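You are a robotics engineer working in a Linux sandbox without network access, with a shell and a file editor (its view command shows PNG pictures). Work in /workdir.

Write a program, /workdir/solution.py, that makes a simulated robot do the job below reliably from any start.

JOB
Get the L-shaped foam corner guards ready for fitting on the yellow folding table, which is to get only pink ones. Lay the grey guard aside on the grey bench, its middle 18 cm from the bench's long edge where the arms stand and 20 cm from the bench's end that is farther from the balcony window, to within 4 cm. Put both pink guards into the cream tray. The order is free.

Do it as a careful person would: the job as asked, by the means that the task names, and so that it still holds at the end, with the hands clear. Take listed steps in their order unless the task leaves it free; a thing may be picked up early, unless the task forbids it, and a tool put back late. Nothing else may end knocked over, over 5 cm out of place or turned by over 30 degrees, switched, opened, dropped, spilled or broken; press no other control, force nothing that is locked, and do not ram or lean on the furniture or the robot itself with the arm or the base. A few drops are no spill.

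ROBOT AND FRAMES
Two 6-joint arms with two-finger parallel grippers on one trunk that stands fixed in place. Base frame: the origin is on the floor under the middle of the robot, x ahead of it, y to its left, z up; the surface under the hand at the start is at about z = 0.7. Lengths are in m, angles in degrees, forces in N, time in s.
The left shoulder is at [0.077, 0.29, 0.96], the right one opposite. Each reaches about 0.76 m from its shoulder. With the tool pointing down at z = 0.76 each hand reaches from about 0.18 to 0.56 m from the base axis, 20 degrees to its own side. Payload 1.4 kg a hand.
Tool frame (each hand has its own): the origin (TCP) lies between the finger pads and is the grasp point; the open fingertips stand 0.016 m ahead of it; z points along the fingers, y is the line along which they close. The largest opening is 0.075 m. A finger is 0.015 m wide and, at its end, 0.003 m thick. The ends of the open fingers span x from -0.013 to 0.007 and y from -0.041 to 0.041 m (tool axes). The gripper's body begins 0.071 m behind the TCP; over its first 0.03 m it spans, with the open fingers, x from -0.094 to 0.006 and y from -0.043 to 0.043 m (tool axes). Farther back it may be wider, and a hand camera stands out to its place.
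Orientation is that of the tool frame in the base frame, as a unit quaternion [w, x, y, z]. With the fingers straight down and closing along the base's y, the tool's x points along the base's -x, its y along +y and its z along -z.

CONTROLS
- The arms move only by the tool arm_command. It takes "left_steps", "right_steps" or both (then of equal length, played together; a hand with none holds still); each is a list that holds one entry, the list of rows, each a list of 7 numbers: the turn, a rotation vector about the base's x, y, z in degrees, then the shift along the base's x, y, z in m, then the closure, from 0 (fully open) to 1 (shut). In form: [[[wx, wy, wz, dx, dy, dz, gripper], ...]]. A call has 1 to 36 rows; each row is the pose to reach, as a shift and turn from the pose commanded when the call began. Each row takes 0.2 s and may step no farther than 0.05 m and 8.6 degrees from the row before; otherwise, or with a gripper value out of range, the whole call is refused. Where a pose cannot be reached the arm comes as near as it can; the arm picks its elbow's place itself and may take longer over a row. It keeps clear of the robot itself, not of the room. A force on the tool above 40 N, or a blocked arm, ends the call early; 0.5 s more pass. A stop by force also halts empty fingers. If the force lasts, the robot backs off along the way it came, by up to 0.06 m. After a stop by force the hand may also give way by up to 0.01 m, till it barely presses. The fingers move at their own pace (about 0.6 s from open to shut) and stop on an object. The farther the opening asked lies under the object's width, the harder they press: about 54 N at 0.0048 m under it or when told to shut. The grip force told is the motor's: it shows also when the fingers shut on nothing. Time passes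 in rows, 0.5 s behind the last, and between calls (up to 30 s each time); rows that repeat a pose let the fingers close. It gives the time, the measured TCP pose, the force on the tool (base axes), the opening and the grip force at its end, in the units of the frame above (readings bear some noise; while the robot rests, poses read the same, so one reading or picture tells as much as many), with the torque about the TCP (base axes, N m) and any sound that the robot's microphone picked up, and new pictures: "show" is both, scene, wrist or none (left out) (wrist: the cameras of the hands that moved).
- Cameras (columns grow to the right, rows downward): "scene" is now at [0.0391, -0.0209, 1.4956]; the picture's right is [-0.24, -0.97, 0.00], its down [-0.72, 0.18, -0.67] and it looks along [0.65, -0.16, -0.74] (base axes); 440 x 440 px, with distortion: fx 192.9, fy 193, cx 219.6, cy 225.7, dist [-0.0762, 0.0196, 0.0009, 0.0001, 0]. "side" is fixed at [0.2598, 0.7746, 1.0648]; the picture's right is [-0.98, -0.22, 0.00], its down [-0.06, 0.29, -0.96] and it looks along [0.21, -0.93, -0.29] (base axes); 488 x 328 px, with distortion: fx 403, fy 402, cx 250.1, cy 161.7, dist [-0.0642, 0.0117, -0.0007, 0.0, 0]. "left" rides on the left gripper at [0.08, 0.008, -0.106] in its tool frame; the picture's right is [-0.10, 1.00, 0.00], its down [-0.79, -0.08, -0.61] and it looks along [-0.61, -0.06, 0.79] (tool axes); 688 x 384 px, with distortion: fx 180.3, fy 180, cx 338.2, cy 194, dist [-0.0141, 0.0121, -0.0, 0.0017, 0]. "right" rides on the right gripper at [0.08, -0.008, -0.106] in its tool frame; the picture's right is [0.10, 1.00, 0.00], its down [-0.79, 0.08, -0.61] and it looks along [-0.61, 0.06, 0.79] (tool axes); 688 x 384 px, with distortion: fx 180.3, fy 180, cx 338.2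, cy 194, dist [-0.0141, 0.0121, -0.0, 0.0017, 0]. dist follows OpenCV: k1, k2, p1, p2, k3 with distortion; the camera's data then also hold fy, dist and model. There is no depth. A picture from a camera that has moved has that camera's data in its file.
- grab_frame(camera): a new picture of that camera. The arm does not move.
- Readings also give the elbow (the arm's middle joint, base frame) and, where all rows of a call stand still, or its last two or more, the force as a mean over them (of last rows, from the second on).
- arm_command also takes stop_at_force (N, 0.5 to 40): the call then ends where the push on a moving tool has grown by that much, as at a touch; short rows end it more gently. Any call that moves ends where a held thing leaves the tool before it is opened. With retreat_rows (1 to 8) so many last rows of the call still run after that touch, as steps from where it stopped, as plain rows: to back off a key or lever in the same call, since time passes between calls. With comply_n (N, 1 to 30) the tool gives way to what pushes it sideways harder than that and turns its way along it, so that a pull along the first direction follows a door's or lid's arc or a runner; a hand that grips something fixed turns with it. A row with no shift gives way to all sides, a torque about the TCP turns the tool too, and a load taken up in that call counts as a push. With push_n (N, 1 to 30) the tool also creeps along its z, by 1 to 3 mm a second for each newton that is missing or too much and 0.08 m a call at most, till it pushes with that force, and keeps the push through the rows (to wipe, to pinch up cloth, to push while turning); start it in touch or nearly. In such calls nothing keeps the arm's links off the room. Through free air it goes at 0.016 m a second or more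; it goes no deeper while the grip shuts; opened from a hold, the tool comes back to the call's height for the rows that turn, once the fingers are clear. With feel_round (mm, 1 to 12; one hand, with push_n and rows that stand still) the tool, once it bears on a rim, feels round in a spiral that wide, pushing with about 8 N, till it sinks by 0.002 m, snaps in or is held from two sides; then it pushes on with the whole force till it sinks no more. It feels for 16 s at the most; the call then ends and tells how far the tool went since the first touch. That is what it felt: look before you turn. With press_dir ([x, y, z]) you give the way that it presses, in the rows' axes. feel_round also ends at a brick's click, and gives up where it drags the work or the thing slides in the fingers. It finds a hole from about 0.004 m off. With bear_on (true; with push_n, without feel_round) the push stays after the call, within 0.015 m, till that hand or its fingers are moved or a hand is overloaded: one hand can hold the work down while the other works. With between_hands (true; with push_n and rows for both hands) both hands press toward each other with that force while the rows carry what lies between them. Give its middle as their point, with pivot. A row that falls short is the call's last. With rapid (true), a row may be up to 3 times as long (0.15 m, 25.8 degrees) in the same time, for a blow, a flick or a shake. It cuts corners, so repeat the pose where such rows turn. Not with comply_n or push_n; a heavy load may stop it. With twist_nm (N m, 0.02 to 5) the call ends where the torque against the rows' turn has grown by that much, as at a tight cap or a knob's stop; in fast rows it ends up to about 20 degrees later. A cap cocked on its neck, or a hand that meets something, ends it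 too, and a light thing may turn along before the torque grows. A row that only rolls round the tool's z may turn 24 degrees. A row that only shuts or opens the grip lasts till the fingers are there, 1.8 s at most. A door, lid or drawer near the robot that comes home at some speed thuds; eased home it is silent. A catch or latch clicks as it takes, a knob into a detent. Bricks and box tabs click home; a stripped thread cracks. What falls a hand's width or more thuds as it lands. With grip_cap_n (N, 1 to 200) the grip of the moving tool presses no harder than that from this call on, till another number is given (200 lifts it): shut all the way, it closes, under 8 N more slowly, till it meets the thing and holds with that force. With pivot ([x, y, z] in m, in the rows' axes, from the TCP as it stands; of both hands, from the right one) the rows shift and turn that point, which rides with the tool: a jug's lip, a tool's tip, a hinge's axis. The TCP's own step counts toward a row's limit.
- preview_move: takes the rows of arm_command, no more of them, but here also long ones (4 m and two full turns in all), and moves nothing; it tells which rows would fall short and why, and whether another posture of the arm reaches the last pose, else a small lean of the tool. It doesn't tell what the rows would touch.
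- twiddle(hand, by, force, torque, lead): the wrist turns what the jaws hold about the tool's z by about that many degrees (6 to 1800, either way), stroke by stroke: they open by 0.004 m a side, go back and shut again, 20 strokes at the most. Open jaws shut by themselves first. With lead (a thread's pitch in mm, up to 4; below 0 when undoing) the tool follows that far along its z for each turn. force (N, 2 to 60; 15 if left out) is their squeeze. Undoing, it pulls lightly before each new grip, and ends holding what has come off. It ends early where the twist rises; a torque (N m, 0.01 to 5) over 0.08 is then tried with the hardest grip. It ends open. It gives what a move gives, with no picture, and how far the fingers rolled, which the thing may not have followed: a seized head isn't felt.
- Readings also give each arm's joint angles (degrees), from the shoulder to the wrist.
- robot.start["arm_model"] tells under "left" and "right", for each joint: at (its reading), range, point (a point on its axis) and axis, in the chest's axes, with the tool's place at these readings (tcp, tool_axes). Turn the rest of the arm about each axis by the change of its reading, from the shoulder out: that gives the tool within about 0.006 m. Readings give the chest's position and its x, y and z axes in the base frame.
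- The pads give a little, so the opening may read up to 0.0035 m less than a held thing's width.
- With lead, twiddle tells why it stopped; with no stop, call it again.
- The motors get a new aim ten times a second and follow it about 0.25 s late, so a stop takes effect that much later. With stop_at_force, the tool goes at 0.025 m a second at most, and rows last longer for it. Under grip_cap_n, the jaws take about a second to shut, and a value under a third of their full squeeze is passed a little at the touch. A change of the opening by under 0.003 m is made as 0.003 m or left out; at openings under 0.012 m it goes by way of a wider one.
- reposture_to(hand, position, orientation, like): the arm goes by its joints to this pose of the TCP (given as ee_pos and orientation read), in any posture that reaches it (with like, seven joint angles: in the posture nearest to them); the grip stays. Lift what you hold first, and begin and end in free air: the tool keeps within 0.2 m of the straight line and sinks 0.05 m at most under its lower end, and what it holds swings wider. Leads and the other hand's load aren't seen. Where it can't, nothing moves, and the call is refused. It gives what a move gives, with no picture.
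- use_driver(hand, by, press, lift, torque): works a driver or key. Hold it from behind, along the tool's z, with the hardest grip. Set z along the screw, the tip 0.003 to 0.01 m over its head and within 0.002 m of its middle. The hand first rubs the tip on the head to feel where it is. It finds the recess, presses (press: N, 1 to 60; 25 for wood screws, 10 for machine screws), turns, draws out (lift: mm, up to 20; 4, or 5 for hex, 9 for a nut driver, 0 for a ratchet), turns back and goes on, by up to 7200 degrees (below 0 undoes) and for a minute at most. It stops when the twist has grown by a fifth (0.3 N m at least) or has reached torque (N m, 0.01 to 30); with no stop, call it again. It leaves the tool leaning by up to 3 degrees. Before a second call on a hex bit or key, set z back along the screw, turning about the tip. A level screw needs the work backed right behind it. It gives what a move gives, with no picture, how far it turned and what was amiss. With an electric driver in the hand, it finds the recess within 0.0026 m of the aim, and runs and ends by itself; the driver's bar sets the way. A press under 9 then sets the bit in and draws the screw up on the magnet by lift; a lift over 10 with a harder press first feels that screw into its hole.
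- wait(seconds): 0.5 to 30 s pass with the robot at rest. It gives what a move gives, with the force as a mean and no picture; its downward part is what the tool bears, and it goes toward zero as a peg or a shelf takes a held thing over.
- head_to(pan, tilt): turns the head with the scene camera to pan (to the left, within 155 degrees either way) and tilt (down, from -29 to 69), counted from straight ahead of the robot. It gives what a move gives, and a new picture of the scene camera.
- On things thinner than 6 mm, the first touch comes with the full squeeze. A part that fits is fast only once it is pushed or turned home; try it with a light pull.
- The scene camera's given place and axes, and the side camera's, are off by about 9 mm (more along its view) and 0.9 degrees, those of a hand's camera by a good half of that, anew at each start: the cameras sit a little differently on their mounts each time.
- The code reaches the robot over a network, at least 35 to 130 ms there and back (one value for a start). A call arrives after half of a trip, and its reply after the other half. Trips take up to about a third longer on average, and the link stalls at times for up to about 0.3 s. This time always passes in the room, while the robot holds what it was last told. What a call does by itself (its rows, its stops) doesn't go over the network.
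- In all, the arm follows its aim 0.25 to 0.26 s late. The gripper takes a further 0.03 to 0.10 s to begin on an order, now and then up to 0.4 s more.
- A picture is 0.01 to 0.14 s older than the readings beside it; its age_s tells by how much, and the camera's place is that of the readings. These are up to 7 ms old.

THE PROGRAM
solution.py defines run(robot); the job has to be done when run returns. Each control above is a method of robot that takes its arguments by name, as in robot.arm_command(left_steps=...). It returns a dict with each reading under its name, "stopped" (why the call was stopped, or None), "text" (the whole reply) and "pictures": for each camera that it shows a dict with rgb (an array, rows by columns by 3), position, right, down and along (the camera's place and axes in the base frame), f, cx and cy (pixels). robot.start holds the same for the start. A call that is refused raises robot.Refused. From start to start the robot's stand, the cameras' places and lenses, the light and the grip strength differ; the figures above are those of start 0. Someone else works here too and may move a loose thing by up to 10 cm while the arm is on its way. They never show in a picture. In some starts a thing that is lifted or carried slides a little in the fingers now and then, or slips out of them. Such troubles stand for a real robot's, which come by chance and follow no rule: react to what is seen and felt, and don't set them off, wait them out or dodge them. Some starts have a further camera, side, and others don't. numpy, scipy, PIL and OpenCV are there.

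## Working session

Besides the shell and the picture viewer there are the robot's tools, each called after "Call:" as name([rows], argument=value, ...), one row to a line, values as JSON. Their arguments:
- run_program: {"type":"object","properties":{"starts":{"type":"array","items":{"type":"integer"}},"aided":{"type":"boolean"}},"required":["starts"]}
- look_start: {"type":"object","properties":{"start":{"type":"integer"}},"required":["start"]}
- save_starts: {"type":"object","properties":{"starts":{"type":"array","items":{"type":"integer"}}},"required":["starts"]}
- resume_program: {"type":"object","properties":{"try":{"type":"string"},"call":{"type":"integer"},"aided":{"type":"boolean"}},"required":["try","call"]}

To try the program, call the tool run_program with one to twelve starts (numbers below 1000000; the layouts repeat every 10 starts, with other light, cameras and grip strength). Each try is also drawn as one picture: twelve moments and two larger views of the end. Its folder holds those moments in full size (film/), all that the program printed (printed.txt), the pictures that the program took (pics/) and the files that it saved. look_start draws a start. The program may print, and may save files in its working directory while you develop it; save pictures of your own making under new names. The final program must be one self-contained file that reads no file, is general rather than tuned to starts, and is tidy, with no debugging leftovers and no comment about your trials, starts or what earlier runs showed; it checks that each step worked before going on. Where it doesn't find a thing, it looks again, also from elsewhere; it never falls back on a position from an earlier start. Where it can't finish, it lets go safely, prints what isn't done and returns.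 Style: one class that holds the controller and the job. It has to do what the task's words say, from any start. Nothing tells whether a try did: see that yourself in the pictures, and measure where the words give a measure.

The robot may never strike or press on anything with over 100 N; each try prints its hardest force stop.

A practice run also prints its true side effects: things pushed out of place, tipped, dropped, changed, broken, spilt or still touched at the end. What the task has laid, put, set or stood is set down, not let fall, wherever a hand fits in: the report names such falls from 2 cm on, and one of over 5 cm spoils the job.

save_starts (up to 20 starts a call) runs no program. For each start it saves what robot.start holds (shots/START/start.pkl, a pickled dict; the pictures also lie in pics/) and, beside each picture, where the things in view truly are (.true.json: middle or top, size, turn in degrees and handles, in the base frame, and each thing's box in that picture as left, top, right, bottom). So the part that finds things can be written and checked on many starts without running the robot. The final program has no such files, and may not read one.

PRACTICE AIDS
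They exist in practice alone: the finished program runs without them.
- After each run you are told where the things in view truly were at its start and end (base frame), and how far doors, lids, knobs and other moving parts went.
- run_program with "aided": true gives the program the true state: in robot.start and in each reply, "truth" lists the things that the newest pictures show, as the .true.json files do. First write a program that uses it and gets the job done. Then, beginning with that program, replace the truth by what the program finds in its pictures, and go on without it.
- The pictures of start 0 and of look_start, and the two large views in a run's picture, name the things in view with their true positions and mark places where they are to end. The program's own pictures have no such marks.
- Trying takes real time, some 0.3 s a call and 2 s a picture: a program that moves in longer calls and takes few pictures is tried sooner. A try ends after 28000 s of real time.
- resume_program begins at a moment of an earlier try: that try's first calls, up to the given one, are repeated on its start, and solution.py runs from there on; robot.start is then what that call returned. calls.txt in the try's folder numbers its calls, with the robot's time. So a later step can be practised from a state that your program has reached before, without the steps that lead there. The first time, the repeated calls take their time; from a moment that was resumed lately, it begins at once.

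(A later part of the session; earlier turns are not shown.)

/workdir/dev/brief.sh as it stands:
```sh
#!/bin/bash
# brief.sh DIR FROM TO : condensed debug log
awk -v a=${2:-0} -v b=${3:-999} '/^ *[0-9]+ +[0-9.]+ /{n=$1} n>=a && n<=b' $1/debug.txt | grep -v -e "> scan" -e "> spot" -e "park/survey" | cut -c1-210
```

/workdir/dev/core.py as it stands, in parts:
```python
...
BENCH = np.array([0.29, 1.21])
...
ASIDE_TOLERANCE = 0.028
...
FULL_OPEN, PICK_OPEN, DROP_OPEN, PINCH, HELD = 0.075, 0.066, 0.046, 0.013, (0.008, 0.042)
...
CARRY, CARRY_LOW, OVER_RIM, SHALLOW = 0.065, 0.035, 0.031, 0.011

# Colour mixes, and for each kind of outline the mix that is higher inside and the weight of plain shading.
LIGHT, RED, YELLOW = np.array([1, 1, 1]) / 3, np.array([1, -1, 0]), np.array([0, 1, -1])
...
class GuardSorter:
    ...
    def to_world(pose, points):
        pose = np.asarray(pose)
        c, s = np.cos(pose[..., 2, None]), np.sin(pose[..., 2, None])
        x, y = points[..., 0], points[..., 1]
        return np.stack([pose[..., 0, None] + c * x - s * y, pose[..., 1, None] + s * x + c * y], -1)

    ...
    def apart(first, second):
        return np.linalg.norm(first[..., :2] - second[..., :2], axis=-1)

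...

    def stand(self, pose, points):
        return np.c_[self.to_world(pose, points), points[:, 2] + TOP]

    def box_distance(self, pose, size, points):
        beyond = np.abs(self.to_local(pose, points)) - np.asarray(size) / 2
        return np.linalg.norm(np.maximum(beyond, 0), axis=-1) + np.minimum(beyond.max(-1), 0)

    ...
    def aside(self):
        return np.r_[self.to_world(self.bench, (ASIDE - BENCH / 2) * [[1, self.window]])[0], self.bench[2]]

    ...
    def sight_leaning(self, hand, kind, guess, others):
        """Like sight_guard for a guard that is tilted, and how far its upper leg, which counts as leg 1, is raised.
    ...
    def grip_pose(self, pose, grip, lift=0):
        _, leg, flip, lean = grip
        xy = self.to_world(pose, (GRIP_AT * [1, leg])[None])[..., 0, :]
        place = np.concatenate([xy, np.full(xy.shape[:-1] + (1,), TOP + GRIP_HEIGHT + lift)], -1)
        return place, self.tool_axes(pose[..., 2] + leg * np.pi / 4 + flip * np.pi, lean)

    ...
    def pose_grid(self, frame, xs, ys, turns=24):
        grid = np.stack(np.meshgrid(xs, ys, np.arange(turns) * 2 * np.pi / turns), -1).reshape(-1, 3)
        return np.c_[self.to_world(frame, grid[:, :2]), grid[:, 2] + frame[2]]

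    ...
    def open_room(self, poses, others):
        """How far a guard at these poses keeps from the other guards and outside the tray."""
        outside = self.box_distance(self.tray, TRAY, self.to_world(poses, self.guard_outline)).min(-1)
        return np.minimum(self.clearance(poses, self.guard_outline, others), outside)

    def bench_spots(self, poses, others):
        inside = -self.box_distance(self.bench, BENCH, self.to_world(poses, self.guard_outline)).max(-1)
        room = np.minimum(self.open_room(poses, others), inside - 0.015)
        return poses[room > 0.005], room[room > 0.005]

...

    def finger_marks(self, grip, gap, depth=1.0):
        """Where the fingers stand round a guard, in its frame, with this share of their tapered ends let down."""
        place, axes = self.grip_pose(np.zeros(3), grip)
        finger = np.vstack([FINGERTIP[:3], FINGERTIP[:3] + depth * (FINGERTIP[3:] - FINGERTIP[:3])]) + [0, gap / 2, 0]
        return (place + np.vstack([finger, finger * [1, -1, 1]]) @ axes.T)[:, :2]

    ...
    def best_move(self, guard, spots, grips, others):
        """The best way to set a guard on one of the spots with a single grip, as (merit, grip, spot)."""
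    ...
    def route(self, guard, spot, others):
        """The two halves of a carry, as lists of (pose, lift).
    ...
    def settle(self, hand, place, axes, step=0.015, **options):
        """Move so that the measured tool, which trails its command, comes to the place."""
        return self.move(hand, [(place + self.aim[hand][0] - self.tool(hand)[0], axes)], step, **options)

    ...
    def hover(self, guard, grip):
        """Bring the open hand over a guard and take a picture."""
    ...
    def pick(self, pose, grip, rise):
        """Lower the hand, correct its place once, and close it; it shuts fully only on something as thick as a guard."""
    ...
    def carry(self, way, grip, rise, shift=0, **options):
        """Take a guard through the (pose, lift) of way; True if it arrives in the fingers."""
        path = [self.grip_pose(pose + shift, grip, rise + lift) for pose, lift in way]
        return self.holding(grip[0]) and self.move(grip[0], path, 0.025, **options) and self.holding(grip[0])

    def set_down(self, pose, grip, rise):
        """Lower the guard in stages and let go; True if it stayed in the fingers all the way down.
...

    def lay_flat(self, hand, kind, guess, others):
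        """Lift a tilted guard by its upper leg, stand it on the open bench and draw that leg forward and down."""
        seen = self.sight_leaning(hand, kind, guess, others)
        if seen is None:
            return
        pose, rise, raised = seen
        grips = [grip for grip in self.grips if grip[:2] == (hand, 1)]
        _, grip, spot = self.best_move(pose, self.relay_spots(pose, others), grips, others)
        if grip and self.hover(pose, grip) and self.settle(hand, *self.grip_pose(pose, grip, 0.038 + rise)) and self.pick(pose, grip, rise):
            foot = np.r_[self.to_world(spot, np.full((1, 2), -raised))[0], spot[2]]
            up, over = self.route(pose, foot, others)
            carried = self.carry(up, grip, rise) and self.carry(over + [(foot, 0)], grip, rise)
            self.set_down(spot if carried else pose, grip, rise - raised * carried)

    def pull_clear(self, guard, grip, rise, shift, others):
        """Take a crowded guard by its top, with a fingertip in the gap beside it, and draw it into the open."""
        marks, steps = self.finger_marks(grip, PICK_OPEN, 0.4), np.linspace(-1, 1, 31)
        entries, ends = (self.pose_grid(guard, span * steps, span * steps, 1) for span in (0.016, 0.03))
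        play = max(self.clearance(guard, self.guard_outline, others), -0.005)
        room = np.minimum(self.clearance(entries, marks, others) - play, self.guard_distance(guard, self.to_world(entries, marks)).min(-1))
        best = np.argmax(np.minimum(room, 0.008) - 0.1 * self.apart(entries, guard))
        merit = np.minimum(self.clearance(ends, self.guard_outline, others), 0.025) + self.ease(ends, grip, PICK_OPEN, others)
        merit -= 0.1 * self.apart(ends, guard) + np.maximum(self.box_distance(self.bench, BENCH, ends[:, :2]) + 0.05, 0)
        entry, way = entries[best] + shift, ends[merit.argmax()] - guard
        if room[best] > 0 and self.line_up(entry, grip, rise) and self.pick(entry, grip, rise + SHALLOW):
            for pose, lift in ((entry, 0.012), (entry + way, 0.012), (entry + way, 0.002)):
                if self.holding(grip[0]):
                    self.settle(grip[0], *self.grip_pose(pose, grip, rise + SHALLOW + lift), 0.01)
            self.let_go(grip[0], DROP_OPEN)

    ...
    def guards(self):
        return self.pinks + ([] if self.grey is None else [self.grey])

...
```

View /tmp/a.png

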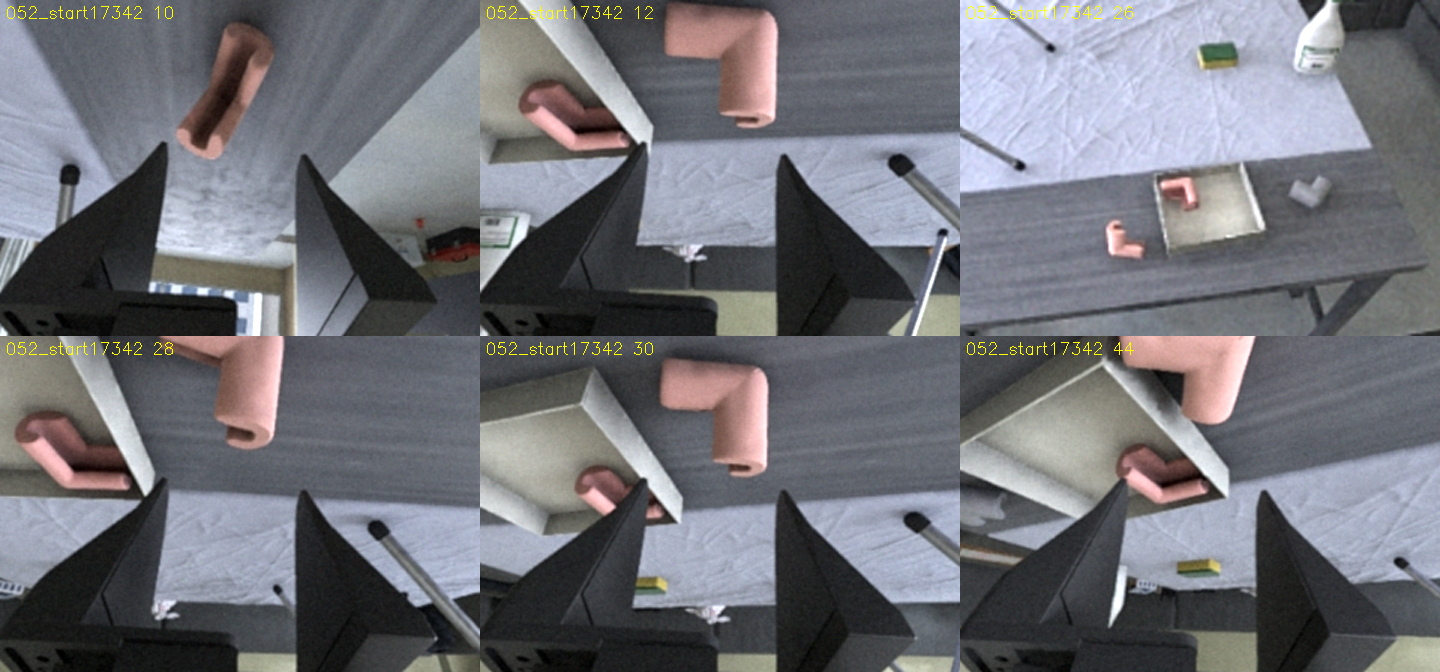

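```bash
cd /workdir && python - <<'E'
s=open('dev/core.py').read()
old=s[s.index('    def bench_spots('):s.index('    def finger_marks(')]
new='''    def bench_room(self, poses, others):
        inside = -self.box_distance(self.bench, BENCH, self.to_world(poses, self.guard_outline)).max(-1)
        return np.minimum(self.open_room(poses, others), inside - 0.015)

    def backed(self, poses, distance):
        """These poses, drawn back along their leg 1."""
        return np.concatenate([self.to_world(poses, np.full((1, 2), -distance / np.sqrt(2)))[..., 0, :], poses[..., 2:]], -1)

    def relay_spots(self, guard, others, run_up=0):
        poses = self.pose_grid(self.bench, np.arange(-0.09, 0.091, 0.015), np.arange(-0.5, 0.5, 0.02), 12)
        room = np.minimum(self.bench_room(poses, others), self.bench_room(self.backed(poses, run_up), others))
        return poses[room > 0.005], (np.minimum(room, 0.04) - 0.02 * self.apart(poses, guard))[room > 0.005]

    def aside_spots(self, others):
        offsets = np.arange(-0.025, 0.026, 0.005)
        poses = self.pose_grid(self.aside(), offsets, offsets)
        room, miss = self.bench_room(poses, others), self.apart(poses, self.aside())
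        keep = (room > 0.005) & (miss < ASIDE_TOLERANCE - 0.002)
        return poses[keep], 2 * (np.minimum(room, 0.015) - miss)[keep]

'''
s=s.replace(old,new)
old=s[s.index('    def lay_flat('):s.index('    def pull_clear(')]
new='''    def lay_flat(self, hand, kind, guess, others):
        """Lift a tilted guard by its upper leg, stand it on the open bench and draw that leg forward and down."""
        seen = self.sight_leaning(hand, kind, guess, others)
        if seen is None:
            return
        pose, rise, raised = seen
        grips, run_up = [grip for grip in self.grips if grip[:2] == (hand, 1)], 2.2 * raised
        _, grip, spot = self.best_move(pose, self.relay_spots(pose, others, run_up), grips, others)
        if grip and self.hover(pose, grip) and self.settle(hand, *self.grip_pose(pose, grip, 0.038 + rise)) and self.pick(pose, grip, rise):
            foot = self.backed(spot, run_up)
            up, over = self.route(pose, foot, others)
            if self.carry(up, grip, rise) and self.carry(over, grip, rise) and self.settle(hand, *self.grip_pose(foot, grip, rise)):
                pose, rise = spot, rise - raised
            self.set_down(pose, grip, rise)

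'''
s=s.replace(old,new)
open('dev/core.py','w').write(s)
E
grep -n bench_spots dev/core.py; cat dev/core.py dev/wrap.py > solution.py; python -c "import solution"
cat > dev/track.py <<'E'
import pickle,sys,numpy as np
log=pickle.load(open(f'/workdir/runs/{sys.argv[1]}/log.pkl','rb'))
last=None
for i,(tag,r,_) in enumerate(log):
    if 'lay_flat' in tag or tag.startswith(('set_gap','look_with_head')):
        h=min(('left','right'),key=lambda h:r[h+'_ee_pos'][2])
        print(i,f'{tag:24s}',np.round(r[h+'_ee_pos'],3),r[h+'_force'][2],r[h+'_opening'],[(t['centre'],t.get('yaw'),t.get('tilt')) for t in r.get('truth',[]) if 'corner guard' in t['name'] and (np.hypot(*(np.array(t['centre'][:2])-r[h+'_ee_pos'][:2]))<0.07 or t.get('tilt') not in (90,None))],(r.get('stopped') or '')[:60])
E
```

```text
(no output)
```

Call:
resume_program(try="runs/050_start17342", call=163, aided=true)

```text
start 17342: the program ran to its end; ended at 519 s after 42 calls; force stops 1, the hardest at 40 N; side effects: none; picture: runs/053_start17342/film.png
truly, at the start (base frame, m): spare corner guard middle [0.512, -0.13, 0.719], turned -90.0 degrees; grey bench top [0.465, 0.055, 0.7], turned -90.0 degrees; corner guard middle [0.492, 0.07, 0.717], turned -90.0 degrees; guard tray middle [0.49, -0.13, 0.717], turned -90.0 degrees; corner guard middle [0.512, 0.23, 0.717], turned -90.0 degrees
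truly, at the end (base frame, m): spare corner guard middle [0.498, -0.36, 0.717], turned -88.0 degrees; grey bench top [0.465, 0.055, 0.7], turned -90.0 degrees; corner guard middle [0.538, -0.094, 0.719], turned -132.0 degrees; guard tray middle [0.497, -0.138, 0.717], turned -87.0 degrees; corner guard middle [0.481, -0.177, 0.719], turned -34.0 degrees
Done: the grey guard lies aside and both pink guards are in the tray.
```

```bash
cd /workdir && python dev/track.py 053_start17342
```

```text
3 look_with_head/survey    [0.218 0.55  0.95 ] -0.2 0.066 [([0.466, 0.048, 0.726], -117.0, 132)] 
8 look_with_head/survey    [ 0.222 -0.548  0.949] -1.4 0.0663 [([0.466, 0.048, 0.726], -117.0, 132)] 
11 hover/lay_flat           [0.438 0.015 0.849] 0.2 0.0663 [([0.466, 0.048, 0.726], -117.0, 132)] 
12 hover/lay_flat           [0.458 0.034 0.808] 0.2 0.0663 [([0.466, 0.048, 0.726], -117.0, 132)] 
13 lay_flat/transfer        [0.475 0.05  0.795] 0.7 0.0663 [([0.466, 0.048, 0.726], -117.0, 132)] 
14 pick/lay_flat            [0.476 0.051 0.761] 1.5 0.0663 [([0.466, 0.048, 0.726], -117.0, 132)] 
15 pick/lay_flat            [0.472 0.047 0.755] -0.4 0.0663 [([0.466, 0.048, 0.726], -117.0, 132)] 
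16 set_gap/pick             [0.472 0.047 0.754] 1.0 0.0279 [([0.466, 0.045, 0.726], -122.0, 132)] 
17 carry/lay_flat           [0.472 0.046 0.782] -1.9 0.026 [([0.464, 0.043, 0.754], -122.0, 133)] 
18 carry/lay_flat           [0.434 0.047 0.784] -1.7 0.0248 [([0.433, 0.043, 0.757], -97.0, 134)] 
19 lay_flat/transfer        [0.436 0.057 0.772] 1.6 0.0248 [([0.436, 0.053, 0.745], -95.0, 133)] 
20 set_down/lay_flat        [0.506 0.076 0.749] 1.4 0.0214 [([0.492, 0.068, 0.73], -123.0, 137)] 
21 set_down/lay_flat        [0.521 0.079 0.736] 4.4 0.0208 [([0.505, 0.071, 0.728], -125.0, 125)] 
22 set_down/lay_flat        [0.522 0.078 0.734] 5.6 0.0201 [([0.507, 0.068, 0.728], -124.0, 128)] 
23 set_gap/let_go           [0.51  0.069 0.715] 1.3 0.0462 [([0.475, 0.05, 0.726], -45.0, 132)] stopped in row 2 (right hand): the force on the tool passed 
27 look_with_head/survey    [ 0.218 -0.55   0.949] -1.7 0.0663 [] 
32 set_gap/pick             [0.467 0.009 0.719] -0.5 0.0307 [([0.447, 0.035, 0.717], -21.0, 90)] 
38 set_gap/let_go           [ 0.498 -0.202  0.72 ] 2.2 0.0459 [([0.487, -0.176, 0.719], -28.0, 90)] 
42 look_with_head/survey    [ 0.218 -0.55   0.948] -2.1 0.066 [] 
```

```bash
cd /workdir && python - <<'E'
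s=open('dev/core.py').read()
old=s[s.index('    def bench_room('):s.index('    def aside_spots(')]
new='''    def bench_room(self, poses, others):
        inside = -self.box_distance(self.bench, BENCH, self.to_world(poses, self.guard_outline)).max(-1)
        return np.minimum(self.open_room(poses, others), inside - 0.015)

    def relay_spots(self, guard, others):
        poses = self.pose_grid(self.bench, np.arange(-0.09, 0.091, 0.015), np.arange(-0.5, 0.5, 0.02), 12)
        room = self.bench_room(poses, others)
        return poses[room > 0.005], (np.minimum(room, 0.04) - 0.02 * self.apart(poses, guard))[room > 0.005]

'''
s=s.replace(old,new)
s=s.replace('''    def stand(self, pose, points):''','''    def advanced(self, pose, distance):
        """A guard's pose, shifted along its leg 1."""
        return np.r_[self.to_world(pose, np.full((1, 2), distance / np.sqrt(2)))[0], pose[2]]

    def stand(self, pose, points):''')
old=s[s.index('    def lay_flat('):s.index('    def pull_clear(')]
new='''    def topple(self, pose, grip, rise):
        """Stroke over a guard that stands on one leg, with the fingertips just higher than it will lie."""
        self.gap[grip[0]] = PINCH
        for distance, lift in ((-0.045, 0.05), (-0.045, 0.012), (-0.045, 0.004), (0, 0.004), (0.03, 0.004), (0.065, 0.004)):
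            if not self.settle(grip[0], *self.grip_pose(self.advanced(pose, distance), grip, rise + lift)):
                return

    def lay_flat(self, hand, kind, guess, others):
        """Push a standing guard over where it has room; else move the tilted guard to the open bench."""
        seen = self.sight_leaning(hand, kind, guess, others)
        if seen is None:
            return
        pose, rise, raised = seen
        grips, flat = [grip for grip in self.grips if grip[:2] == (hand, 1)], self.advanced(pose, ROLL * raised)
        in_place = raised > OVER_RIM and self.bench_room(flat, others) > 0
        spots = (flat[None], np.zeros(1)) if in_place else self.relay_spots(pose, others)
        _, grip, spot = self.best_move(pose, spots, grips, others)
        if not (grip and self.hover(pose, grip)):
            return
        if in_place:
            self.topple(pose, grip, rise)
        elif self.settle(hand, *self.grip_pose(pose, grip, 0.038 + rise)) and self.pick(pose, grip, rise):
            foot = self.advanced(spot, -ROLL * raised)
            carried = all(self.carry(half, grip, rise) for half in self.route(pose, foot, others))
            self.set_down(foot if carried else pose, grip, 0.6 * rise)

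'''
s=s.replace(old,new)
s=s.replace('''# Colour mixes, and''','''# How far the upper leg of a tilted guard comes forward as it rolls flat, for each metre that it is raised.
ROLL = 1.3

# Colour mixes, and''')
open('dev/core.py','w').write(s)
E
cat dev/core.py dev/wrap.py > solution.py; python -c "import solution"; sed -i "s/if 'lay_flat' in tag or/if 'lay_flat' in tag or 'topple' in tag or/" dev/track.py
```

```text
(no output)
```

Call:
resume_program(try="runs/050_start17342", call=163, aided=true)

```text
start 17342: the program ran to its end; ended at 505 s after 36 calls; force stops 0; side effects: none; picture: runs/054_start17342/film.png
truly, at the start (base frame, m): spare corner guard middle [0.512, -0.13, 0.719], turned -90.0 degrees; grey bench top [0.465, 0.055, 0.7], turned -90.0 degrees; corner guard middle [0.492, 0.07, 0.717], turned -90.0 degrees; guard tray middle [0.49, -0.13, 0.717], turned -90.0 degrees; corner guard middle [0.512, 0.23, 0.717], turned -90.0 degrees
truly, at the end (base frame, m): spare corner guard middle [0.498, -0.36, 0.717], turned -88.0 degrees; grey bench top [0.465, 0.055, 0.7], turned -90.0 degrees; corner guard middle [0.538, -0.097, 0.719], turned -131.0 degrees; guard tray middle [0.497, -0.14, 0.717], turned -87.0 degrees; corner guard middle [0.488, -0.176, 0.719], turned -168.0 degrees
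Done: the grey guard lies aside and both pink guards are in the tray.
```

```bash
cd /workdir && python dev/track.py 054_start17342
```

```text
3 look_with_head/survey    [0.218 0.55  0.95 ] -0.2 0.066 [([0.466, 0.048, 0.726], -117.0, 132)] 
8 look_with_head/survey    [ 0.222 -0.549  0.949] -1.1 0.0663 [([0.466, 0.048, 0.726], -117.0, 132)] 
11 hover/lay_flat           [0.436 0.022 0.84 ] 0.0 0.0663 [([0.466, 0.048, 0.726], -117.0, 132)] 
12 hover/lay_flat           [0.455 0.039 0.808] -0.4 0.0663 [([0.466, 0.048, 0.726], -117.0, 132)] 
13 topple/lay_flat          [0.428 0.062 0.809] 0.7 0.0453 [([0.466, 0.048, 0.726], -117.0, 132)] 
14 topple/lay_flat          [0.428 0.062 0.772] 0.3 0.0214 [([0.466, 0.048, 0.726], -117.0, 132)] 
15 topple/lay_flat          [0.427 0.062 0.764] 1.1 0.0124 [([0.466, 0.048, 0.726], -117.0, 132)] 
16 topple/lay_flat          [0.47  0.053 0.762] 1.5 0.0124 [([0.498, 0.043, 0.717], -143.0, 90)] 
17 topple/lay_flat          [0.499 0.048 0.762] 1.1 0.0124 [([0.498, 0.043, 0.717], -143.0, 90)] 
18 topple/lay_flat          [0.538 0.045 0.766] 1.7 0.0124 [([0.498, 0.043, 0.717], -143.0, 90)] 
22 look_with_head/survey    [ 0.22  -0.549  0.949] 0.0 0.0657 [] 
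27 set_gap/pick             [0.481 0.011 0.72 ] -0.4 0.0273 [([0.496, 0.046, 0.72], -142.0, 98)] 
32 set_gap/let_go           [ 0.46  -0.2    0.723] 0.8 0.0465 [([0.49, -0.176, 0.719], -164.0, 90)] 
36 look_with_head/survey    [ 0.222 -0.55   0.95 ] -1.5 0.0663 [] 
```

```bash
cd /workdir && for d in runs/0*; do if [ -f $d/debug.txt ]; then n=$(awk '/head_to/{c=$1} /truth .*corner guard/{ if ($NF!=90 && $NF!=89 && $NF!=91 && $NF!=88 && $NF!=92) print c":"$NF }' $d/debug.txt | tr '\n' ' ' | cut -c1-150); [ -n "$n" ] && echo $d $n; fi; done; grep -n head_to runs/050_start17342/calls.txt | cut -d: -f2 | awk '{printf "%s ",$1}'
```

```text
runs/011_start5 83:53 88:53 93:53 98:53 103:53 108:53 113:53
runs/011_start8 57:41 62:41 67:41 72:41 77:41 82:41 87:41 92:41 97:41
runs/013_start5 85:132 89:132 93:132 110:135 111:135 112:135 116:135 117:135 118:135 119:135 120:135 140:129 140:96 141:129 141:96 142:129 142:96 146:129 146:96 147:1
runs/016_start5 50:132 60:132 64:132 76:132 88:125 94:125 100:125
runs/017_start5 1:132 17:132 32:132 44:132 59:132
runs/039_start204 57:118 61:118
runs/041_start145 32:118 45:119 58:116 77:129 78:129 79:129 80:130 81:130 103:130 104:130 105:130 106:130 107:130 113:130 114:130 115:130 116:130 117:130
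runs/041_start205 58:0 71:20 83:20 95:20 107:20 111:20
runs/051_start17342 1:132 2:132 3:132 8:132 19:132 31:132 47:132 59:132 72:132 85:132 102:132 120:132 137:132 155:132 168:132 186:135 203:132 215:132 228:132
runs/052_start17342 1:132 2:132 3:132 8:132 26:132
runs/053_start17342 1:132 2:132 3:132 8:132
runs/054_start17342 1:132 2:132 3:132 8:132
1 2 5 20 32 36 49 69 88 103 118 133 145 163 167 179 196 209 213 217 230 243 258 
```

Call:
resume_program(try="runs/050_start17342", call=145, aided=true)

```text
start 17342: the program ran to its end; ended at 467 s after 37 calls; force stops 0; side effects: none; picture: runs/055_start17342/film.png
truly, at the start (base frame, m): spare corner guard middle [0.512, -0.13, 0.719], turned -90.0 degrees; grey bench top [0.465, 0.055, 0.7], turned -90.0 degrees; corner guard middle [0.492, 0.07, 0.717], turned -90.0 degrees; guard tray middle [0.49, -0.13, 0.717], turned -90.0 degrees; corner guard middle [0.512, 0.23, 0.717], turned -90.0 degrees
truly, at the end (base frame, m): spare corner guard middle [0.498, -0.36, 0.717], turned -88.0 degrees; grey bench top [0.465, 0.055, 0.7], turned -90.0 degrees; corner guard middle [0.538, -0.097, 0.719], turned -131.0 degrees; guard tray middle [0.497, -0.14, 0.717], turned -87.0 degrees; corner guard middle [0.465, -0.183, 0.719], turned -36.0 degrees
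Done: the grey guard lies aside and both pink guards are in the tray.
```

Call:
resume_program(try="runs/041_start145", call=32, aided=true)

```text
start 145: the program ran to its end; ended at 191 s after 44 calls; force stops 0; side effects: guard was dropped, not set down; corner guard was let fall 5 cm into its place; picture: runs/056_start145/film.png
truly, at the start (base frame, m): spare corner guard middle [0.512, -0.13, 0.719], turned -90.0 degrees; grey bench top [0.465, 0.055, 0.7], turned -90.0 degrees; corner guard middle [0.492, 0.07, 0.717], turned -90.0 degrees; guard tray middle [0.49, -0.13, 0.717], turned -90.0 degrees; corner guard middle [0.512, 0.23, 0.717], turned -90.0 degrees
truly, at the end (base frame, m): spare corner guard middle [0.499, -0.329, 0.717], turned -83.0 degrees; grey bench top [0.465, 0.055, 0.7], turned -90.0 degrees; corner guard middle [0.44, -0.086, 0.726], turned -68.0 degrees; guard tray middle [0.49, -0.13, 0.717], turned -90.0 degrees; corner guard middle [0.514, -0.153, 0.719], turned -72.0 degrees
truly, parts that move: inner table legs turns from 0 (shut) to 60 (open) degrees: -0 at the start, -0 to -0 on the way, -0 at the end; outer table legs turns from 0 (shut) to 120 (open) degrees: -0 at the start, -0 to -0 on the way, -0 at the end
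Done: the grey guard lies aside and both pink guards are in the tray.
```

```bash
cd /workdir && python dev/track.py 055_start17342 | cut -c1-170; dev/brief.sh runs/041_start145 20 34 | cut -c1-170; dev/brief.sh runs/039_start204 45 62 | cut -c1-170
```

```text
3 look_with_head/survey    [0.218 0.55  0.95 ] 0.4 0.066 [([0.466, 0.004, 0.726], -77.0, 132)] 
8 look_with_head/survey    [0.218 0.55  0.95 ] 0.4 0.066 [([0.466, 0.004, 0.726], -77.0, 132)] 
11 hover/lay_flat           [ 0.422 -0.025  0.842] -0.1 0.0657 [([0.466, 0.004, 0.726], -77.0, 132)] 
12 hover/lay_flat           [ 0.441 -0.009  0.807] 1.2 0.0657 [([0.466, 0.004, 0.726], -77.0, 132)] 
13 topple/lay_flat          [ 0.422 -0.012  0.8  ] -1.4 0.0512 [([0.466, 0.004, 0.726], -77.0, 132)] 
14 topple/lay_flat          [ 0.422 -0.01   0.781] 0.7 0.0279 [([0.466, 0.004, 0.726], -77.0, 132)] 
15 topple/lay_flat          [ 0.421 -0.013  0.763] 1.9 0.0152 [([0.466, 0.004, 0.726], -77.0, 132)] 
16 topple/lay_flat          [0.457 0.008 0.76 ] 1.6 0.0121 [([0.494, 0.02, 0.717], -103.0, 90)] 
17 topple/lay_flat          [0.485 0.024 0.762] 0.6 0.0121 [([0.494, 0.02, 0.717], -103.0, 90)] 
18 topple/lay_flat          [0.514 0.042 0.762] 1.0 0.0121 [([0.494, 0.02, 0.717], -103.0, 90)] 
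22 look_with_head/survey    [0.218 0.55  0.95 ] -0.1 0.066 [] 
28 set_gap/pick             [0.508 0.036 0.718] -0.1 0.0279 [([0.493, 0.02, 0.719], -103.0, 93)] 
33 set_gap/let_go           [ 0.452 -0.163  0.72 ] 1.2 0.0459 [([0.47, -0.183, 0.719], -42.0, 90)] 
37 look_with_head/survey    [0.218 0.55  0.95 ] 0.2 0.066 [] 
 20   52.2 <genexpr>/hover       left   [0.4589 0.0765 0.8478] [-4.5, 1.7, 0.9] 0.0661 0.1 
 21   53.4 <genexpr>/hover       left   [0.4826 0.0639 0.8082] [-3.6, 1.6, 0.7] 0.0661 0.0 
      > sight_guard guess [0.4919 0.0778 1.5] -> ([0.4918 0.0689 1.7], 0.003)
 22   55.6 <genexpr>/close_in    left   [0.5047 0.0455 0.766 ] [-3.9, 3.5, 0.8] 0.0661 0.0 
      > sight_guard guess [0.4918 0.0689 1.7] -> ([0.4889 0.0644 1.9], 0.003)
 23   57.6 <genexpr>/pick        left   [0.5057 0.0372 0.733 ] [-0.6, -0.5, 1.2] 0.0661 0.0 
 24   58.6 <genexpr>/pick        left   [0.4978 0.0408 0.7251] [1.6, -0.5, 0.4] 0.0661 0.0 
 25   62.5 <genexpr>/set_gap     left   [0.4973 0.0408 0.7239] [-0.6, 1.9, -1.0] 0.028 7.7 
      > pick True aim [0.5004 0.0396 0.7284]
 26   64.5 <genexpr>/carry       left   [0.4821 0.0022 0.7815] [1.2, -1.1, -2.8] 0.0262 5.4 
 27   66.3 <genexpr>/carry       left   [ 0.4528 -0.1101  0.7993] [-6.8, 6.9, 0.6] 0.0248 6.4 
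      > sight_tray guess [0.4849 -0.1365 0.8] -> [0.4856 -0.1332 1.9]
 28   70.5 <genexpr>/set_down    left   [ 0.4491 -0.1108  0.7711] [1.1, 0.2, -0.1] 0.0 0.0 stopped in row 3 (left hand): the held thing left the tool; the commanded pose 
     TEXT ['stopped in row 3 (left hand): the held thing left the tool; the commanded pose is now the measured one']
 29   72.1 <genexpr>/set_gap     left   [ 0.4492 -0.1107  0.771 ] [-0.5, -0.1, 0.4] 0.0458 0.0 
      > transfer slipped True
 30   73.3 <genexpr>/park        left   [ 0.4463 -0.1078  0.7873] [-1.0, 0.5, -2.4] 0.0458 0.2 
 31   78.7 <genexpr>/park        left   [0.2188 0.5472 0.9507] [-1.4, -4.1, -3.1] 0.0458 0.2 
 32   79.8 head_to {'pan': -8, 'tilt': 55}
      truth spare corner guard [0.499, -0.329, 0.717] 7.0 90
      truth corner guard [0.44, -0.086, 0.726] 22.0 118
      truth guard tray [0.49, -0.13, 0.717] 0.0 0
      truth corner guard [0.512, 0.23, 0.717] 0.0 90
      > survey bench [0.4624 0.0560 0.1] tray [0.4883 -0.1318 0.4] grey [0.4986 -0.3296 8.3] pinks ([0.5120 0.2297 2.2], [0.4403 -0.0899 210.3]) offset [ -7. -11.   0.]
      > next_move (pink, [0.4403 -0.0899 210.3], (right, 1, 1, 25), [0.4579 -0.0821 225.4])
 33   90.5 <genexpr>/hover       right  [ 0.3982 -0.1393  0.8464] [-3.4, -0.6, 0.4] 0.0658 0.1 
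 34   91.7 <genexpr>/hover       right  [ 0.4252 -0.1263  0.808 ] [-3.5, -1.8, 0.1] 0.0658 0.1 
      > sight_guard guess [0.4403 -0.0899 210.3] -> ([0.4386 -0.0824 208.7], 0.003)
 45   97.9 hover/transfer        left   [0.5044 0.1581 0.8508] [-6.5, 2.3, -0.3] 0.066 0.1 
 46   99.2 hover/transfer        left   [0.529  0.1484 0.812 ] [-5.5, 2.6, 0.1] 0.066 0.1 
      > sight_guard guess [0.5403 0.1188 -0.5] -> ([0.5436 0.1202 2.4], -0.000)
 47  101.3 close_in/transfer     left   [0.5572 0.1462 0.7639] [-2.8, -0.1, 0.7] 0.066 0.0 
      > sight_guard guess [0.5436 0.1202 2.4] -> ([0.5439 0.1196 2.3], -0.001)
 48  103.3 pick/transfer         left   [0.5562 0.1433 0.7262] [-1.4, 1.0, 1.5] 0.066 0.1 
 49  107.3 set_gap/pick          left   [0.5554 0.1436 0.7233] [-4.3, 1.6, 0.7] 0.0281 4.0 
      > pick True aim [0.5534 0.1452 0.7243]
 50  109.1 carry/transfer        left   [0.548  0.1472 0.7577] [0.3, 0.0, -1.5] 0.0255 4.9 
 51  110.2 carry/transfer        left   [0.5537 0.1458 0.7725] [0.5, -0.1, -1.7] 0.0255 4.8 
 52  111.4 carry/transfer        left   [0.5464 0.1122 0.7735] [6.0, -3.0, -1.1] 0.0255 4.3 
 53  113.4 carry/transfer        left   [0.5358 0.0778 0.7707] [-4.1, 2.6, -0.2] 0.0074 0.0 stopped in row 3 (left hand): the held thing left the tool; the commanded pose
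     TEXT ['stopped in row 3 (left hand): the held thing left the tool; the commanded pose is now the measured one']
 54  115.2 set_gap/let_go        left   [0.5359 0.0785 0.7708] [0.9, 0.1, 0.4] 0.0465 0.1 
      > transfer slipped True
 57  121.3 head_to {'pan': -8, 'tilt': 55}
      truth spare corner guard [0.551, -0.3, 0.717] -45.0 90
      truth corner guard [0.502, 0.081, 0.725] -79.0 118
      truth guard tray [0.536, -0.04, 0.717] 4.0 0
      truth corner guard [0.562, 0.28, 0.717] 0.0 90
      > survey bench [0.5143 0.1101 0.4] tray [0.5371 -0.0407 3.9] grey [0.5542 -0.2995 313.3] pinks ([0.5630 0.2810 1.1], [0.5035 0.0776 282.3]) offset [ -2. -17.   0.]
      > next_move (pink, [0.5035 0.0776 282.3], (left, 1, 0, 30), [0.4842 0.1299 300.4])
 58  131.2 hover/transfer        left   [0.4884 0.0956 0.8473] [-4.3, 1.9, 0.2] 0.0665 0.1 
 59  132.5 hover/transfer        left   [0.5111 0.0837 0.8083] [-4.2, 2.0, 1.1] 0.0665 0.1 
      > sight_guard guess [0.5035 0.0776 282.3] -> None
      > sight_leaning guess [0.5035 0.0776 282.3] -> None
      > transfer slipped True
 61  142.3 head_to {'pan': -8, 'tilt': 55}
      truth spare corner guard [0.551, -0.3, 0.717] -45.0 90
      truth corner guard [0.502, 0.081, 0.725] -79.0 118
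      truth guard tray [0.536, -0.04, 0.717] 4.0 0
      truth corner guard [0.562, 0.28, 0.717] 0.0 90
      > survey bench [0.5140 0.1107 0.4] tray [0.5362 -0.0414 4.1] grey [0.5533 -0.2991 312.7] pinks ([0.5615 0.2785 0.2], [0.5025 0.0770 283.9]) offset [ -2. -17.   0.]
      > next_move (pink, [0.5025 0.0770 283.9], (left, -1, 0, 30), [0.4989 0.1306 300.4])
 62  155.1 hover/transfer        left   [0.4363 0.0876 0.8487] [-2.3, 0.8, 0.8] 0.0665 0.1 
```

```bash
cd /workdir && cat > dev/memory.py <<'E'


# ---- resumed runs only: the memory of the slip that came just before the resumed moment ----
_survey = GuardSorter.survey


def _first_survey(self):
    _survey(self)
    if not hasattr(self, "_once"):
        self._once = True
        fallen = min(self.pinks, key=lambda p: self.apart(p, self.tray))
        self.slipped = ("pink", [g for g in self.guards() if g is not fallen])
        self.failed = [("left", 1)]


GuardSorter.survey = _first_survey
E
cat dev/core.py dev/wrap.py dev/memory.py > solution.py
```

```text
(no output)
```

Call:
resume_program(try="runs/041_start145", call=32, aided=true)

```text
start 145: the program ran to its end; ended at 218 s after 57 calls; force stops 0; side effects: none; picture: runs/057_start145/film.png
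truly, at the start (base frame, m): spare corner guard middle [0.512, -0.13, 0.719], turned -90.0 degrees; grey bench top [0.465, 0.055, 0.7], turned -90.0 degrees; corner guard middle [0.492, 0.07, 0.717], turned -90.0 degrees; guard tray middle [0.49, -0.13, 0.717], turned -90.0 degrees; corner guard middle [0.512, 0.23, 0.717], turned -90.0 degrees
truly, at the end (base frame, m): spare corner guard middle [0.499, -0.329, 0.717], turned -83.0 degrees; grey bench top [0.465, 0.055, 0.7], turned -90.0 degrees; corner guard middle [0.527, -0.169, 0.719], turned -44.0 degrees; guard tray middle [0.49, -0.131, 0.717], turned -90.0 degrees; corner guard middle [0.461, -0.092, 0.719], turned -130.0 degrees
truly, parts that move: inner table legs turns from 0 (shut) to 60 (open) degrees: -0 at the start, -0 to -0 on the way, -0 at the end; outer table legs turns from 0 (shut) to 120 (open) degrees: -0 at the start, -0 to -0 on the way, -0 at the end
Done: the grey guard lies aside and both pink guards are in the tray.
```

Call:
resume_program(try="runs/039_start204", call=57, aided=true)

```text
start 204: the program ran to its end; ended at 317 s after 75 calls; force stops 0; side effects: none; picture: runs/058_start204/film.png
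truly, at the start (base frame, m): spare corner guard middle [0.562, -0.08, 0.719], turned -90.0 degrees; grey bench top [0.515, 0.105, 0.7], turned -90.0 degrees; corner guard middle [0.542, 0.12, 0.717], turned -90.0 degrees; guard tray middle [0.54, -0.08, 0.717], turned -90.0 degrees; corner guard middle [0.562, 0.28, 0.717], turned -90.0 degrees
truly, at the end (base frame, m): spare corner guard middle [0.551, -0.3, 0.717], turned -135.0 degrees; grey bench top [0.515, 0.105, 0.7], turned -90.0 degrees; corner guard middle [0.494, -0.007, 0.719], turned 144.0 degrees; guard tray middle [0.536, -0.041, 0.717], turned -86.0 degrees; corner guard middle [0.557, -0.077, 0.719], turned 170.0 degrees
truly, parts that move: spray bottle trigger turns from 0 (shut) to 20 (open) degrees: -0 at the start, -0 to -0 on the way, -0 at the end; inner table legs turns from 0 (shut) to 60 (open) degrees: -0 at the start, -0 to -0 on the way, -0 at the end
Done: the grey guard lies aside and both pink guards are in the tray.
```

```bash
cd /workdir && python dev/track.py 057_start145 | cut -c1-200; python dev/track.py 058_start204 | cut -c1-200
```

```text
3 look_with_head/survey    [ 0.22  -0.549  0.949] 0.6 0.0458 [([0.44, -0.086, 0.726], -68.0, 118)] 
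7 hover/lay_flat           [ 0.382 -0.087  0.84 ] -1.9 0.0658 [([0.44, -0.086, 0.726], -68.0, 118)] 
8 hover/lay_flat           [ 0.404 -0.071  0.807] 0.4 0.0658 [([0.44, -0.086, 0.726], -68.0, 118)] 
9 lay_flat/transfer        [ 0.429 -0.054  0.799] 0.2 0.0658 [([0.44, -0.086, 0.726], -68.0, 118)] 
10 pick/lay_flat            [ 0.427 -0.054  0.762] 2.2 0.0658 [([0.44, -0.086, 0.726], -68.0, 118)] 
11 set_gap/pick             [ 0.428 -0.055  0.761] 1.8 0.0185 [([0.44, -0.086, 0.727], -67.0, 119)] 
12 carry/lay_flat           [ 0.423 -0.058  0.818] -2.0 0.0175 [([0.434, -0.09, 0.783], -68.0, 121)] 
13 carry/lay_flat           [0.46  0.035 0.797] 0.1 0.0171 [([0.473, 0.0, 0.762], -69.0, 120)] 
14 set_down/lay_flat        [0.461 0.037 0.778] 1.9 0.0171 [([0.475, 0.002, 0.743], -69.0, 120)] 
15 set_down/lay_flat        [0.461 0.039 0.753] 6.2 0.0157 [([0.476, 0.004, 0.729], -55.0, 130)] 
16 set_down/lay_flat        [0.459 0.038 0.751] 6.1 0.0157 [([0.474, 0.005, 0.728], -53.0, 128)] 
17 set_gap/let_go           [0.455 0.034 0.738] 2.0 0.0455 [([0.463, 0.004, 0.717], -41.0, 90)] 
21 look_with_head/survey    [ 0.222 -0.549  0.951] -1.7 0.0655 [] 
32 set_gap/pick             [0.434 0.03  0.725] 2.4 0.0276 [([0.463, 0.008, 0.718], -41.0, 89)] 
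37 set_gap/let_go           [ 0.503 -0.154  0.726] 1.7 0.0462 [([0.527, -0.169, 0.719], -44.0, 90)] 
41 look_with_head/survey    [ 0.221 -0.548  0.948] -1.3 0.0661 [] 
48 set_gap/pick             [0.524 0.252 0.724] 0.7 0.0273 [([0.512, 0.23, 0.719], -88.0, 93)] 
53 set_gap/let_go           [ 0.485 -0.094  0.729] 2.2 0.0465 [([0.463, -0.097, 0.719], -134.0, 90)] 
57 look_with_head/survey    [0.218 0.551 0.949] -1.4 0.0665 [] 
3 look_with_head/survey    [ 0.22  -0.549  0.951] 0.7 0.0462 [([0.502, 0.081, 0.725], -169.0, 118)] 
7 hover/lay_flat           [0.437 0.102 0.846] 0.6 0.0665 [([0.502, 0.081, 0.725], -169.0, 118)] 
8 hover/lay_flat           [0.46  0.09  0.809] 0.4 0.0665 [([0.502, 0.081, 0.725], -169.0, 118)] 
9 lay_flat/transfer        [0.48  0.069 0.794] -0.1 0.0665 [([0.502, 0.081, 0.725], -169.0, 118)] 
10 pick/lay_flat            [0.478 0.07  0.755] 1.2 0.0665 [([0.502, 0.081, 0.725], -169.0, 118)] 
11 set_gap/pick             [0.476 0.072 0.752] 0.1 0.0274 [([0.496, 0.083, 0.727], -166.0, 122)] 
12 carry/lay_flat           [0.476 0.076 0.809] -1.9 0.0255 [([0.495, 0.086, 0.783], -166.0, 121)] 
13 carry/lay_flat           [0.484 0.182 0.78 ] -1.3 0.0244 [([0.501, 0.194, 0.755], -157.0, 121)] 
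14 set_down/lay_flat        [0.491 0.177 0.77 ] 3.0 0.0244 [([0.51, 0.192, 0.746], -157.0, 123)] 
15 set_down/lay_flat        [0.486 0.175 0.745] 2.6 0.0216 [([0.507, 0.193, 0.73], -146.0, 133)] 
16 set_gap/let_go           [0.486 0.175 0.744] 2.3 0.0465 [([0.506, 0.176, 0.717], -164.0, 90)] 
20 look_with_head/survey    [0.222 0.554 0.948] -0.7 0.0665 [] 
25 set_gap/pick             [0.487 0.157 0.724] 0.0 0.0271 [([0.508, 0.175, 0.719], -166.0, 94)] 
28 set_gap/let_go           [0.532 0.033 0.794] -0.1 0.0458 [] 
30 look_with_head/survey    [0.218 0.548 0.95 ] -1.7 0.0458 [] 
35 set_gap/pick             [0.597 0.127 0.717] 1.4 0.029 [([0.567, 0.131, 0.717], 148.0, 90)] 
40 set_gap/let_go           [ 0.522 -0.014  0.72 ] 1.5 0.046 [([0.494, -0.008, 0.719], 143.0, 90)] 
44 look_with_head/survey    [0.217 0.55  0.95 ] -1.0 0.066 [] 
50 set_gap/pick             [0.571 0.302 0.723] 0.8 0.0288 [([0.562, 0.28, 0.717], -89.0, 90)] 
55 set_gap/let_go           [0.498 0.128 0.725] 2.6 0.0455 [([0.476, 0.125, 0.717], -151.0, 90)] 
59 look_with_head/survey    [0.219 0.55  0.95 ] -2.5 0.0655 [] 
66 set_gap/pick             [0.455 0.101 0.722] 0.2 0.0281 [([0.475, 0.126, 0.718], -152.0, 92)] 
71 set_gap/let_go           [ 0.523 -0.084  0.724] 1.6 0.0458 [([0.557, -0.077, 0.719], 170.0, 90)] 
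75 look_with_head/survey    [ 0.221 -0.552  0.948] -0.9 0.0658 [] 
```

```bash
cd /workdir && cp dev/core.py solution.py && cp dev/core.py dev/final_v10.py && diff dev/final_v9.py solution.py; python -m pyflakes solution.py 2>&1 | head; md5sum solution.py
```

```text
40a41,43
> # How far the upper leg of a tilted guard comes forward as it rolls flat, for each metre that it is raised.
> ROLL = 1.3
> 
47c50
< AROUND = np.radians(np.arange(0, 360, 15))
---
> AROUND, TILTS = np.radians(np.arange(0, 360, 15)), np.radians([25, 48, 71])
50c53
< ROUNDS, PATIENCE = 24, 6
---
> ROUNDS, PATIENCE = 40, 6
108a112,115
>     def advanced(self, pose, distance):
>         """A guard's pose, shifted along its leg 1."""
>         return np.r_[self.to_world(pose, np.full((1, 2), distance / np.sqrt(2)))[0], pose[2]]
> 
379,385c386,393
<         if self.grey is None:
<             inside = self.masked(dull, self.silhouette(view, tray_shape, self.tray, 0))
<             outside = self.masked(dull, self.silhouette(view, self.box_shape(BENCH - 0.015, 0), bench, 0)
<                                   & ~self.silhouette(view, tray_shape, self.tray, 2))
<             score, grey = max(self.spot(inside, self.guard_shape, "grey in tray", self.tray, TRAY / 2 - 0.015, AROUND),
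<                               self.spot(outside, self.guard_shape, "grey", bench, BENCH / 2, AROUND), key=lambda found: found[0])
<             self.grey = grey if score > 0.55 else None
---
>         inside = self.masked(dull, self.silhouette(view, tray_shape, self.tray, 0))
>         outside = self.masked(dull, self.silhouette(view, self.box_shape(BENCH - 0.015, 0), bench, 0)
>                               & ~self.silhouette(view, tray_shape, self.tray, 2))
>         for shape in map(self.tipped_shape, (0, 1)):
>             if self.grey is None:
>                 score, grey = max(self.spot(inside, shape, "grey in tray", self.tray, TRAY / 2 - 0.015, AROUND),
>                                   self.spot(outside, shape, "grey", bench, BENCH / 2, AROUND), key=lambda found: found[0])
>                 self.grey = grey if score > 0.55 else None
463c471,474
<         """Like sight_guard for a guard that leans on something: leg 1 is its upper leg, to be taken above the tray's rim."""
---
>         """Like sight_guard for a guard that is tilted, and how far its upper leg, which counts as leg 1, is raised.
> 
>         That leg is to be taken above the tray's rim.
>         """
465c476
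<         shapes = [self.tipped_shape(over, tilt, way) for over in (0, 1) for tilt in np.radians([25, 55]) for way in AROUND[::3]]
---
>         shapes = [self.tipped_shape(over, tilt, way) for over in (0, 1) for tilt in TILTS for way in AROUND[::3]]
474,475c485,486
<         place = held[:2] - self.to_world([0, 0, turn], GRIP_AT[None])[0]
<         return np.r_[place, turn], view["rise"] + max(held[2] - TOP - TALL / 2, OVER_RIM)
---
>         place, raised = held[:2] - self.to_world([0, 0, turn], GRIP_AT[None])[0], held[2] - TOP - TALL / 2
>         return np.r_[place, turn], view["rise"] + max(raised, OVER_RIM), raised
562c573
<     def bench_spots(self, poses, others):
---
>     def bench_room(self, poses, others):
564,565c575
<         room = np.minimum(self.open_room(poses, others), inside - 0.015)
<         return poses[room > 0.005], room[room > 0.005]
---
>         return np.minimum(self.open_room(poses, others), inside - 0.015)
568,570c578,580
<         grid = self.pose_grid(self.bench, np.arange(-0.09, 0.091, 0.015), np.arange(-0.5, 0.5, 0.02), 12)
<         poses, room = self.bench_spots(grid, others)
<         return poses, np.minimum(room, 0.04) - 0.02 * self.apart(poses, guard)
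---
>         poses = self.pose_grid(self.bench, np.arange(-0.09, 0.091, 0.015), np.arange(-0.5, 0.5, 0.02), 12)
>         room = self.bench_room(poses, others)
>         return poses[room > 0.005], (np.minimum(room, 0.04) - 0.02 * self.apart(poses, guard))[room > 0.005]
574,576c584,586
<         poses, room = self.bench_spots(self.pose_grid(self.aside(), offsets, offsets), others)
<         miss = self.apart(poses, self.aside())
<         keep = miss < ASIDE_TOLERANCE - 0.002
---
>         poses = self.pose_grid(self.aside(), offsets, offsets)
>         room, miss = self.bench_room(poses, others), self.apart(poses, self.aside())
>         keep = (room > 0.005) & (miss < ASIDE_TOLERANCE - 0.002)
785a796,802
>     def topple(self, pose, grip, rise):
>         """Stroke over a guard that stands on one leg, with the fingertips just higher than it will lie."""
>         self.gap[grip[0]] = PINCH
>         for distance, lift in ((-0.045, 0.05), (-0.045, 0.012), (-0.045, 0.004), (0, 0.004), (0.03, 0.004), (0.065, 0.004)):
>             if not self.settle(grip[0], *self.grip_pose(self.advanced(pose, distance), grip, rise + lift)):
>                 return
> 
787c804
<         """Lift a guard off whatever it leans on and lay it on the open bench."""
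---
>         """Push a standing guard over where it has room; else move the tilted guard to the open bench."""
791,796c808,820
<         pose, rise = seen
<         grips = [grip for grip in self.grips if grip[:2] == (hand, 1)]
<         _, grip, spot = self.best_move(pose, self.relay_spots(pose, others), grips, others)
<         if grip and self.hover(pose, grip) and self.settle(hand, *self.grip_pose(pose, grip, 0.038 + rise)) and self.pick(pose, grip, rise):
<             carried = self.carry([(pose, CARRY)], grip, rise) and self.carry([(spot, CARRY)], grip, rise)
<             self.set_down(spot if carried else pose, grip, 0.6 * rise)
---
>         pose, rise, raised = seen
>         grips, flat = [grip for grip in self.grips if grip[:2] == (hand, 1)], self.advanced(pose, ROLL * raised)
>         in_place = raised > OVER_RIM and self.bench_room(flat, others) > 0
>         spots = (flat[None], np.zeros(1)) if in_place else self.relay_spots(pose, others)
>         _, grip, spot = self.best_move(pose, spots, grips, others)
>         if not (grip and self.hover(pose, grip)):
>             return
>         if in_place:
>             self.topple(pose, grip, rise)
>         elif self.settle(hand, *self.grip_pose(pose, grip, 0.038 + rise)) and self.pick(pose, grip, rise):
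>             foot = self.advanced(spot, -ROLL * raised)
>             carried = all(self.carry(half, grip, rise) for half in self.route(pose, foot, others))
>             self.set_down(foot if carried else pose, grip, 0.6 * rise)
python3.13: No module named pyflakes
9b9c9d5eb77f5f8bba31b999e17e56e6  solution.py
```

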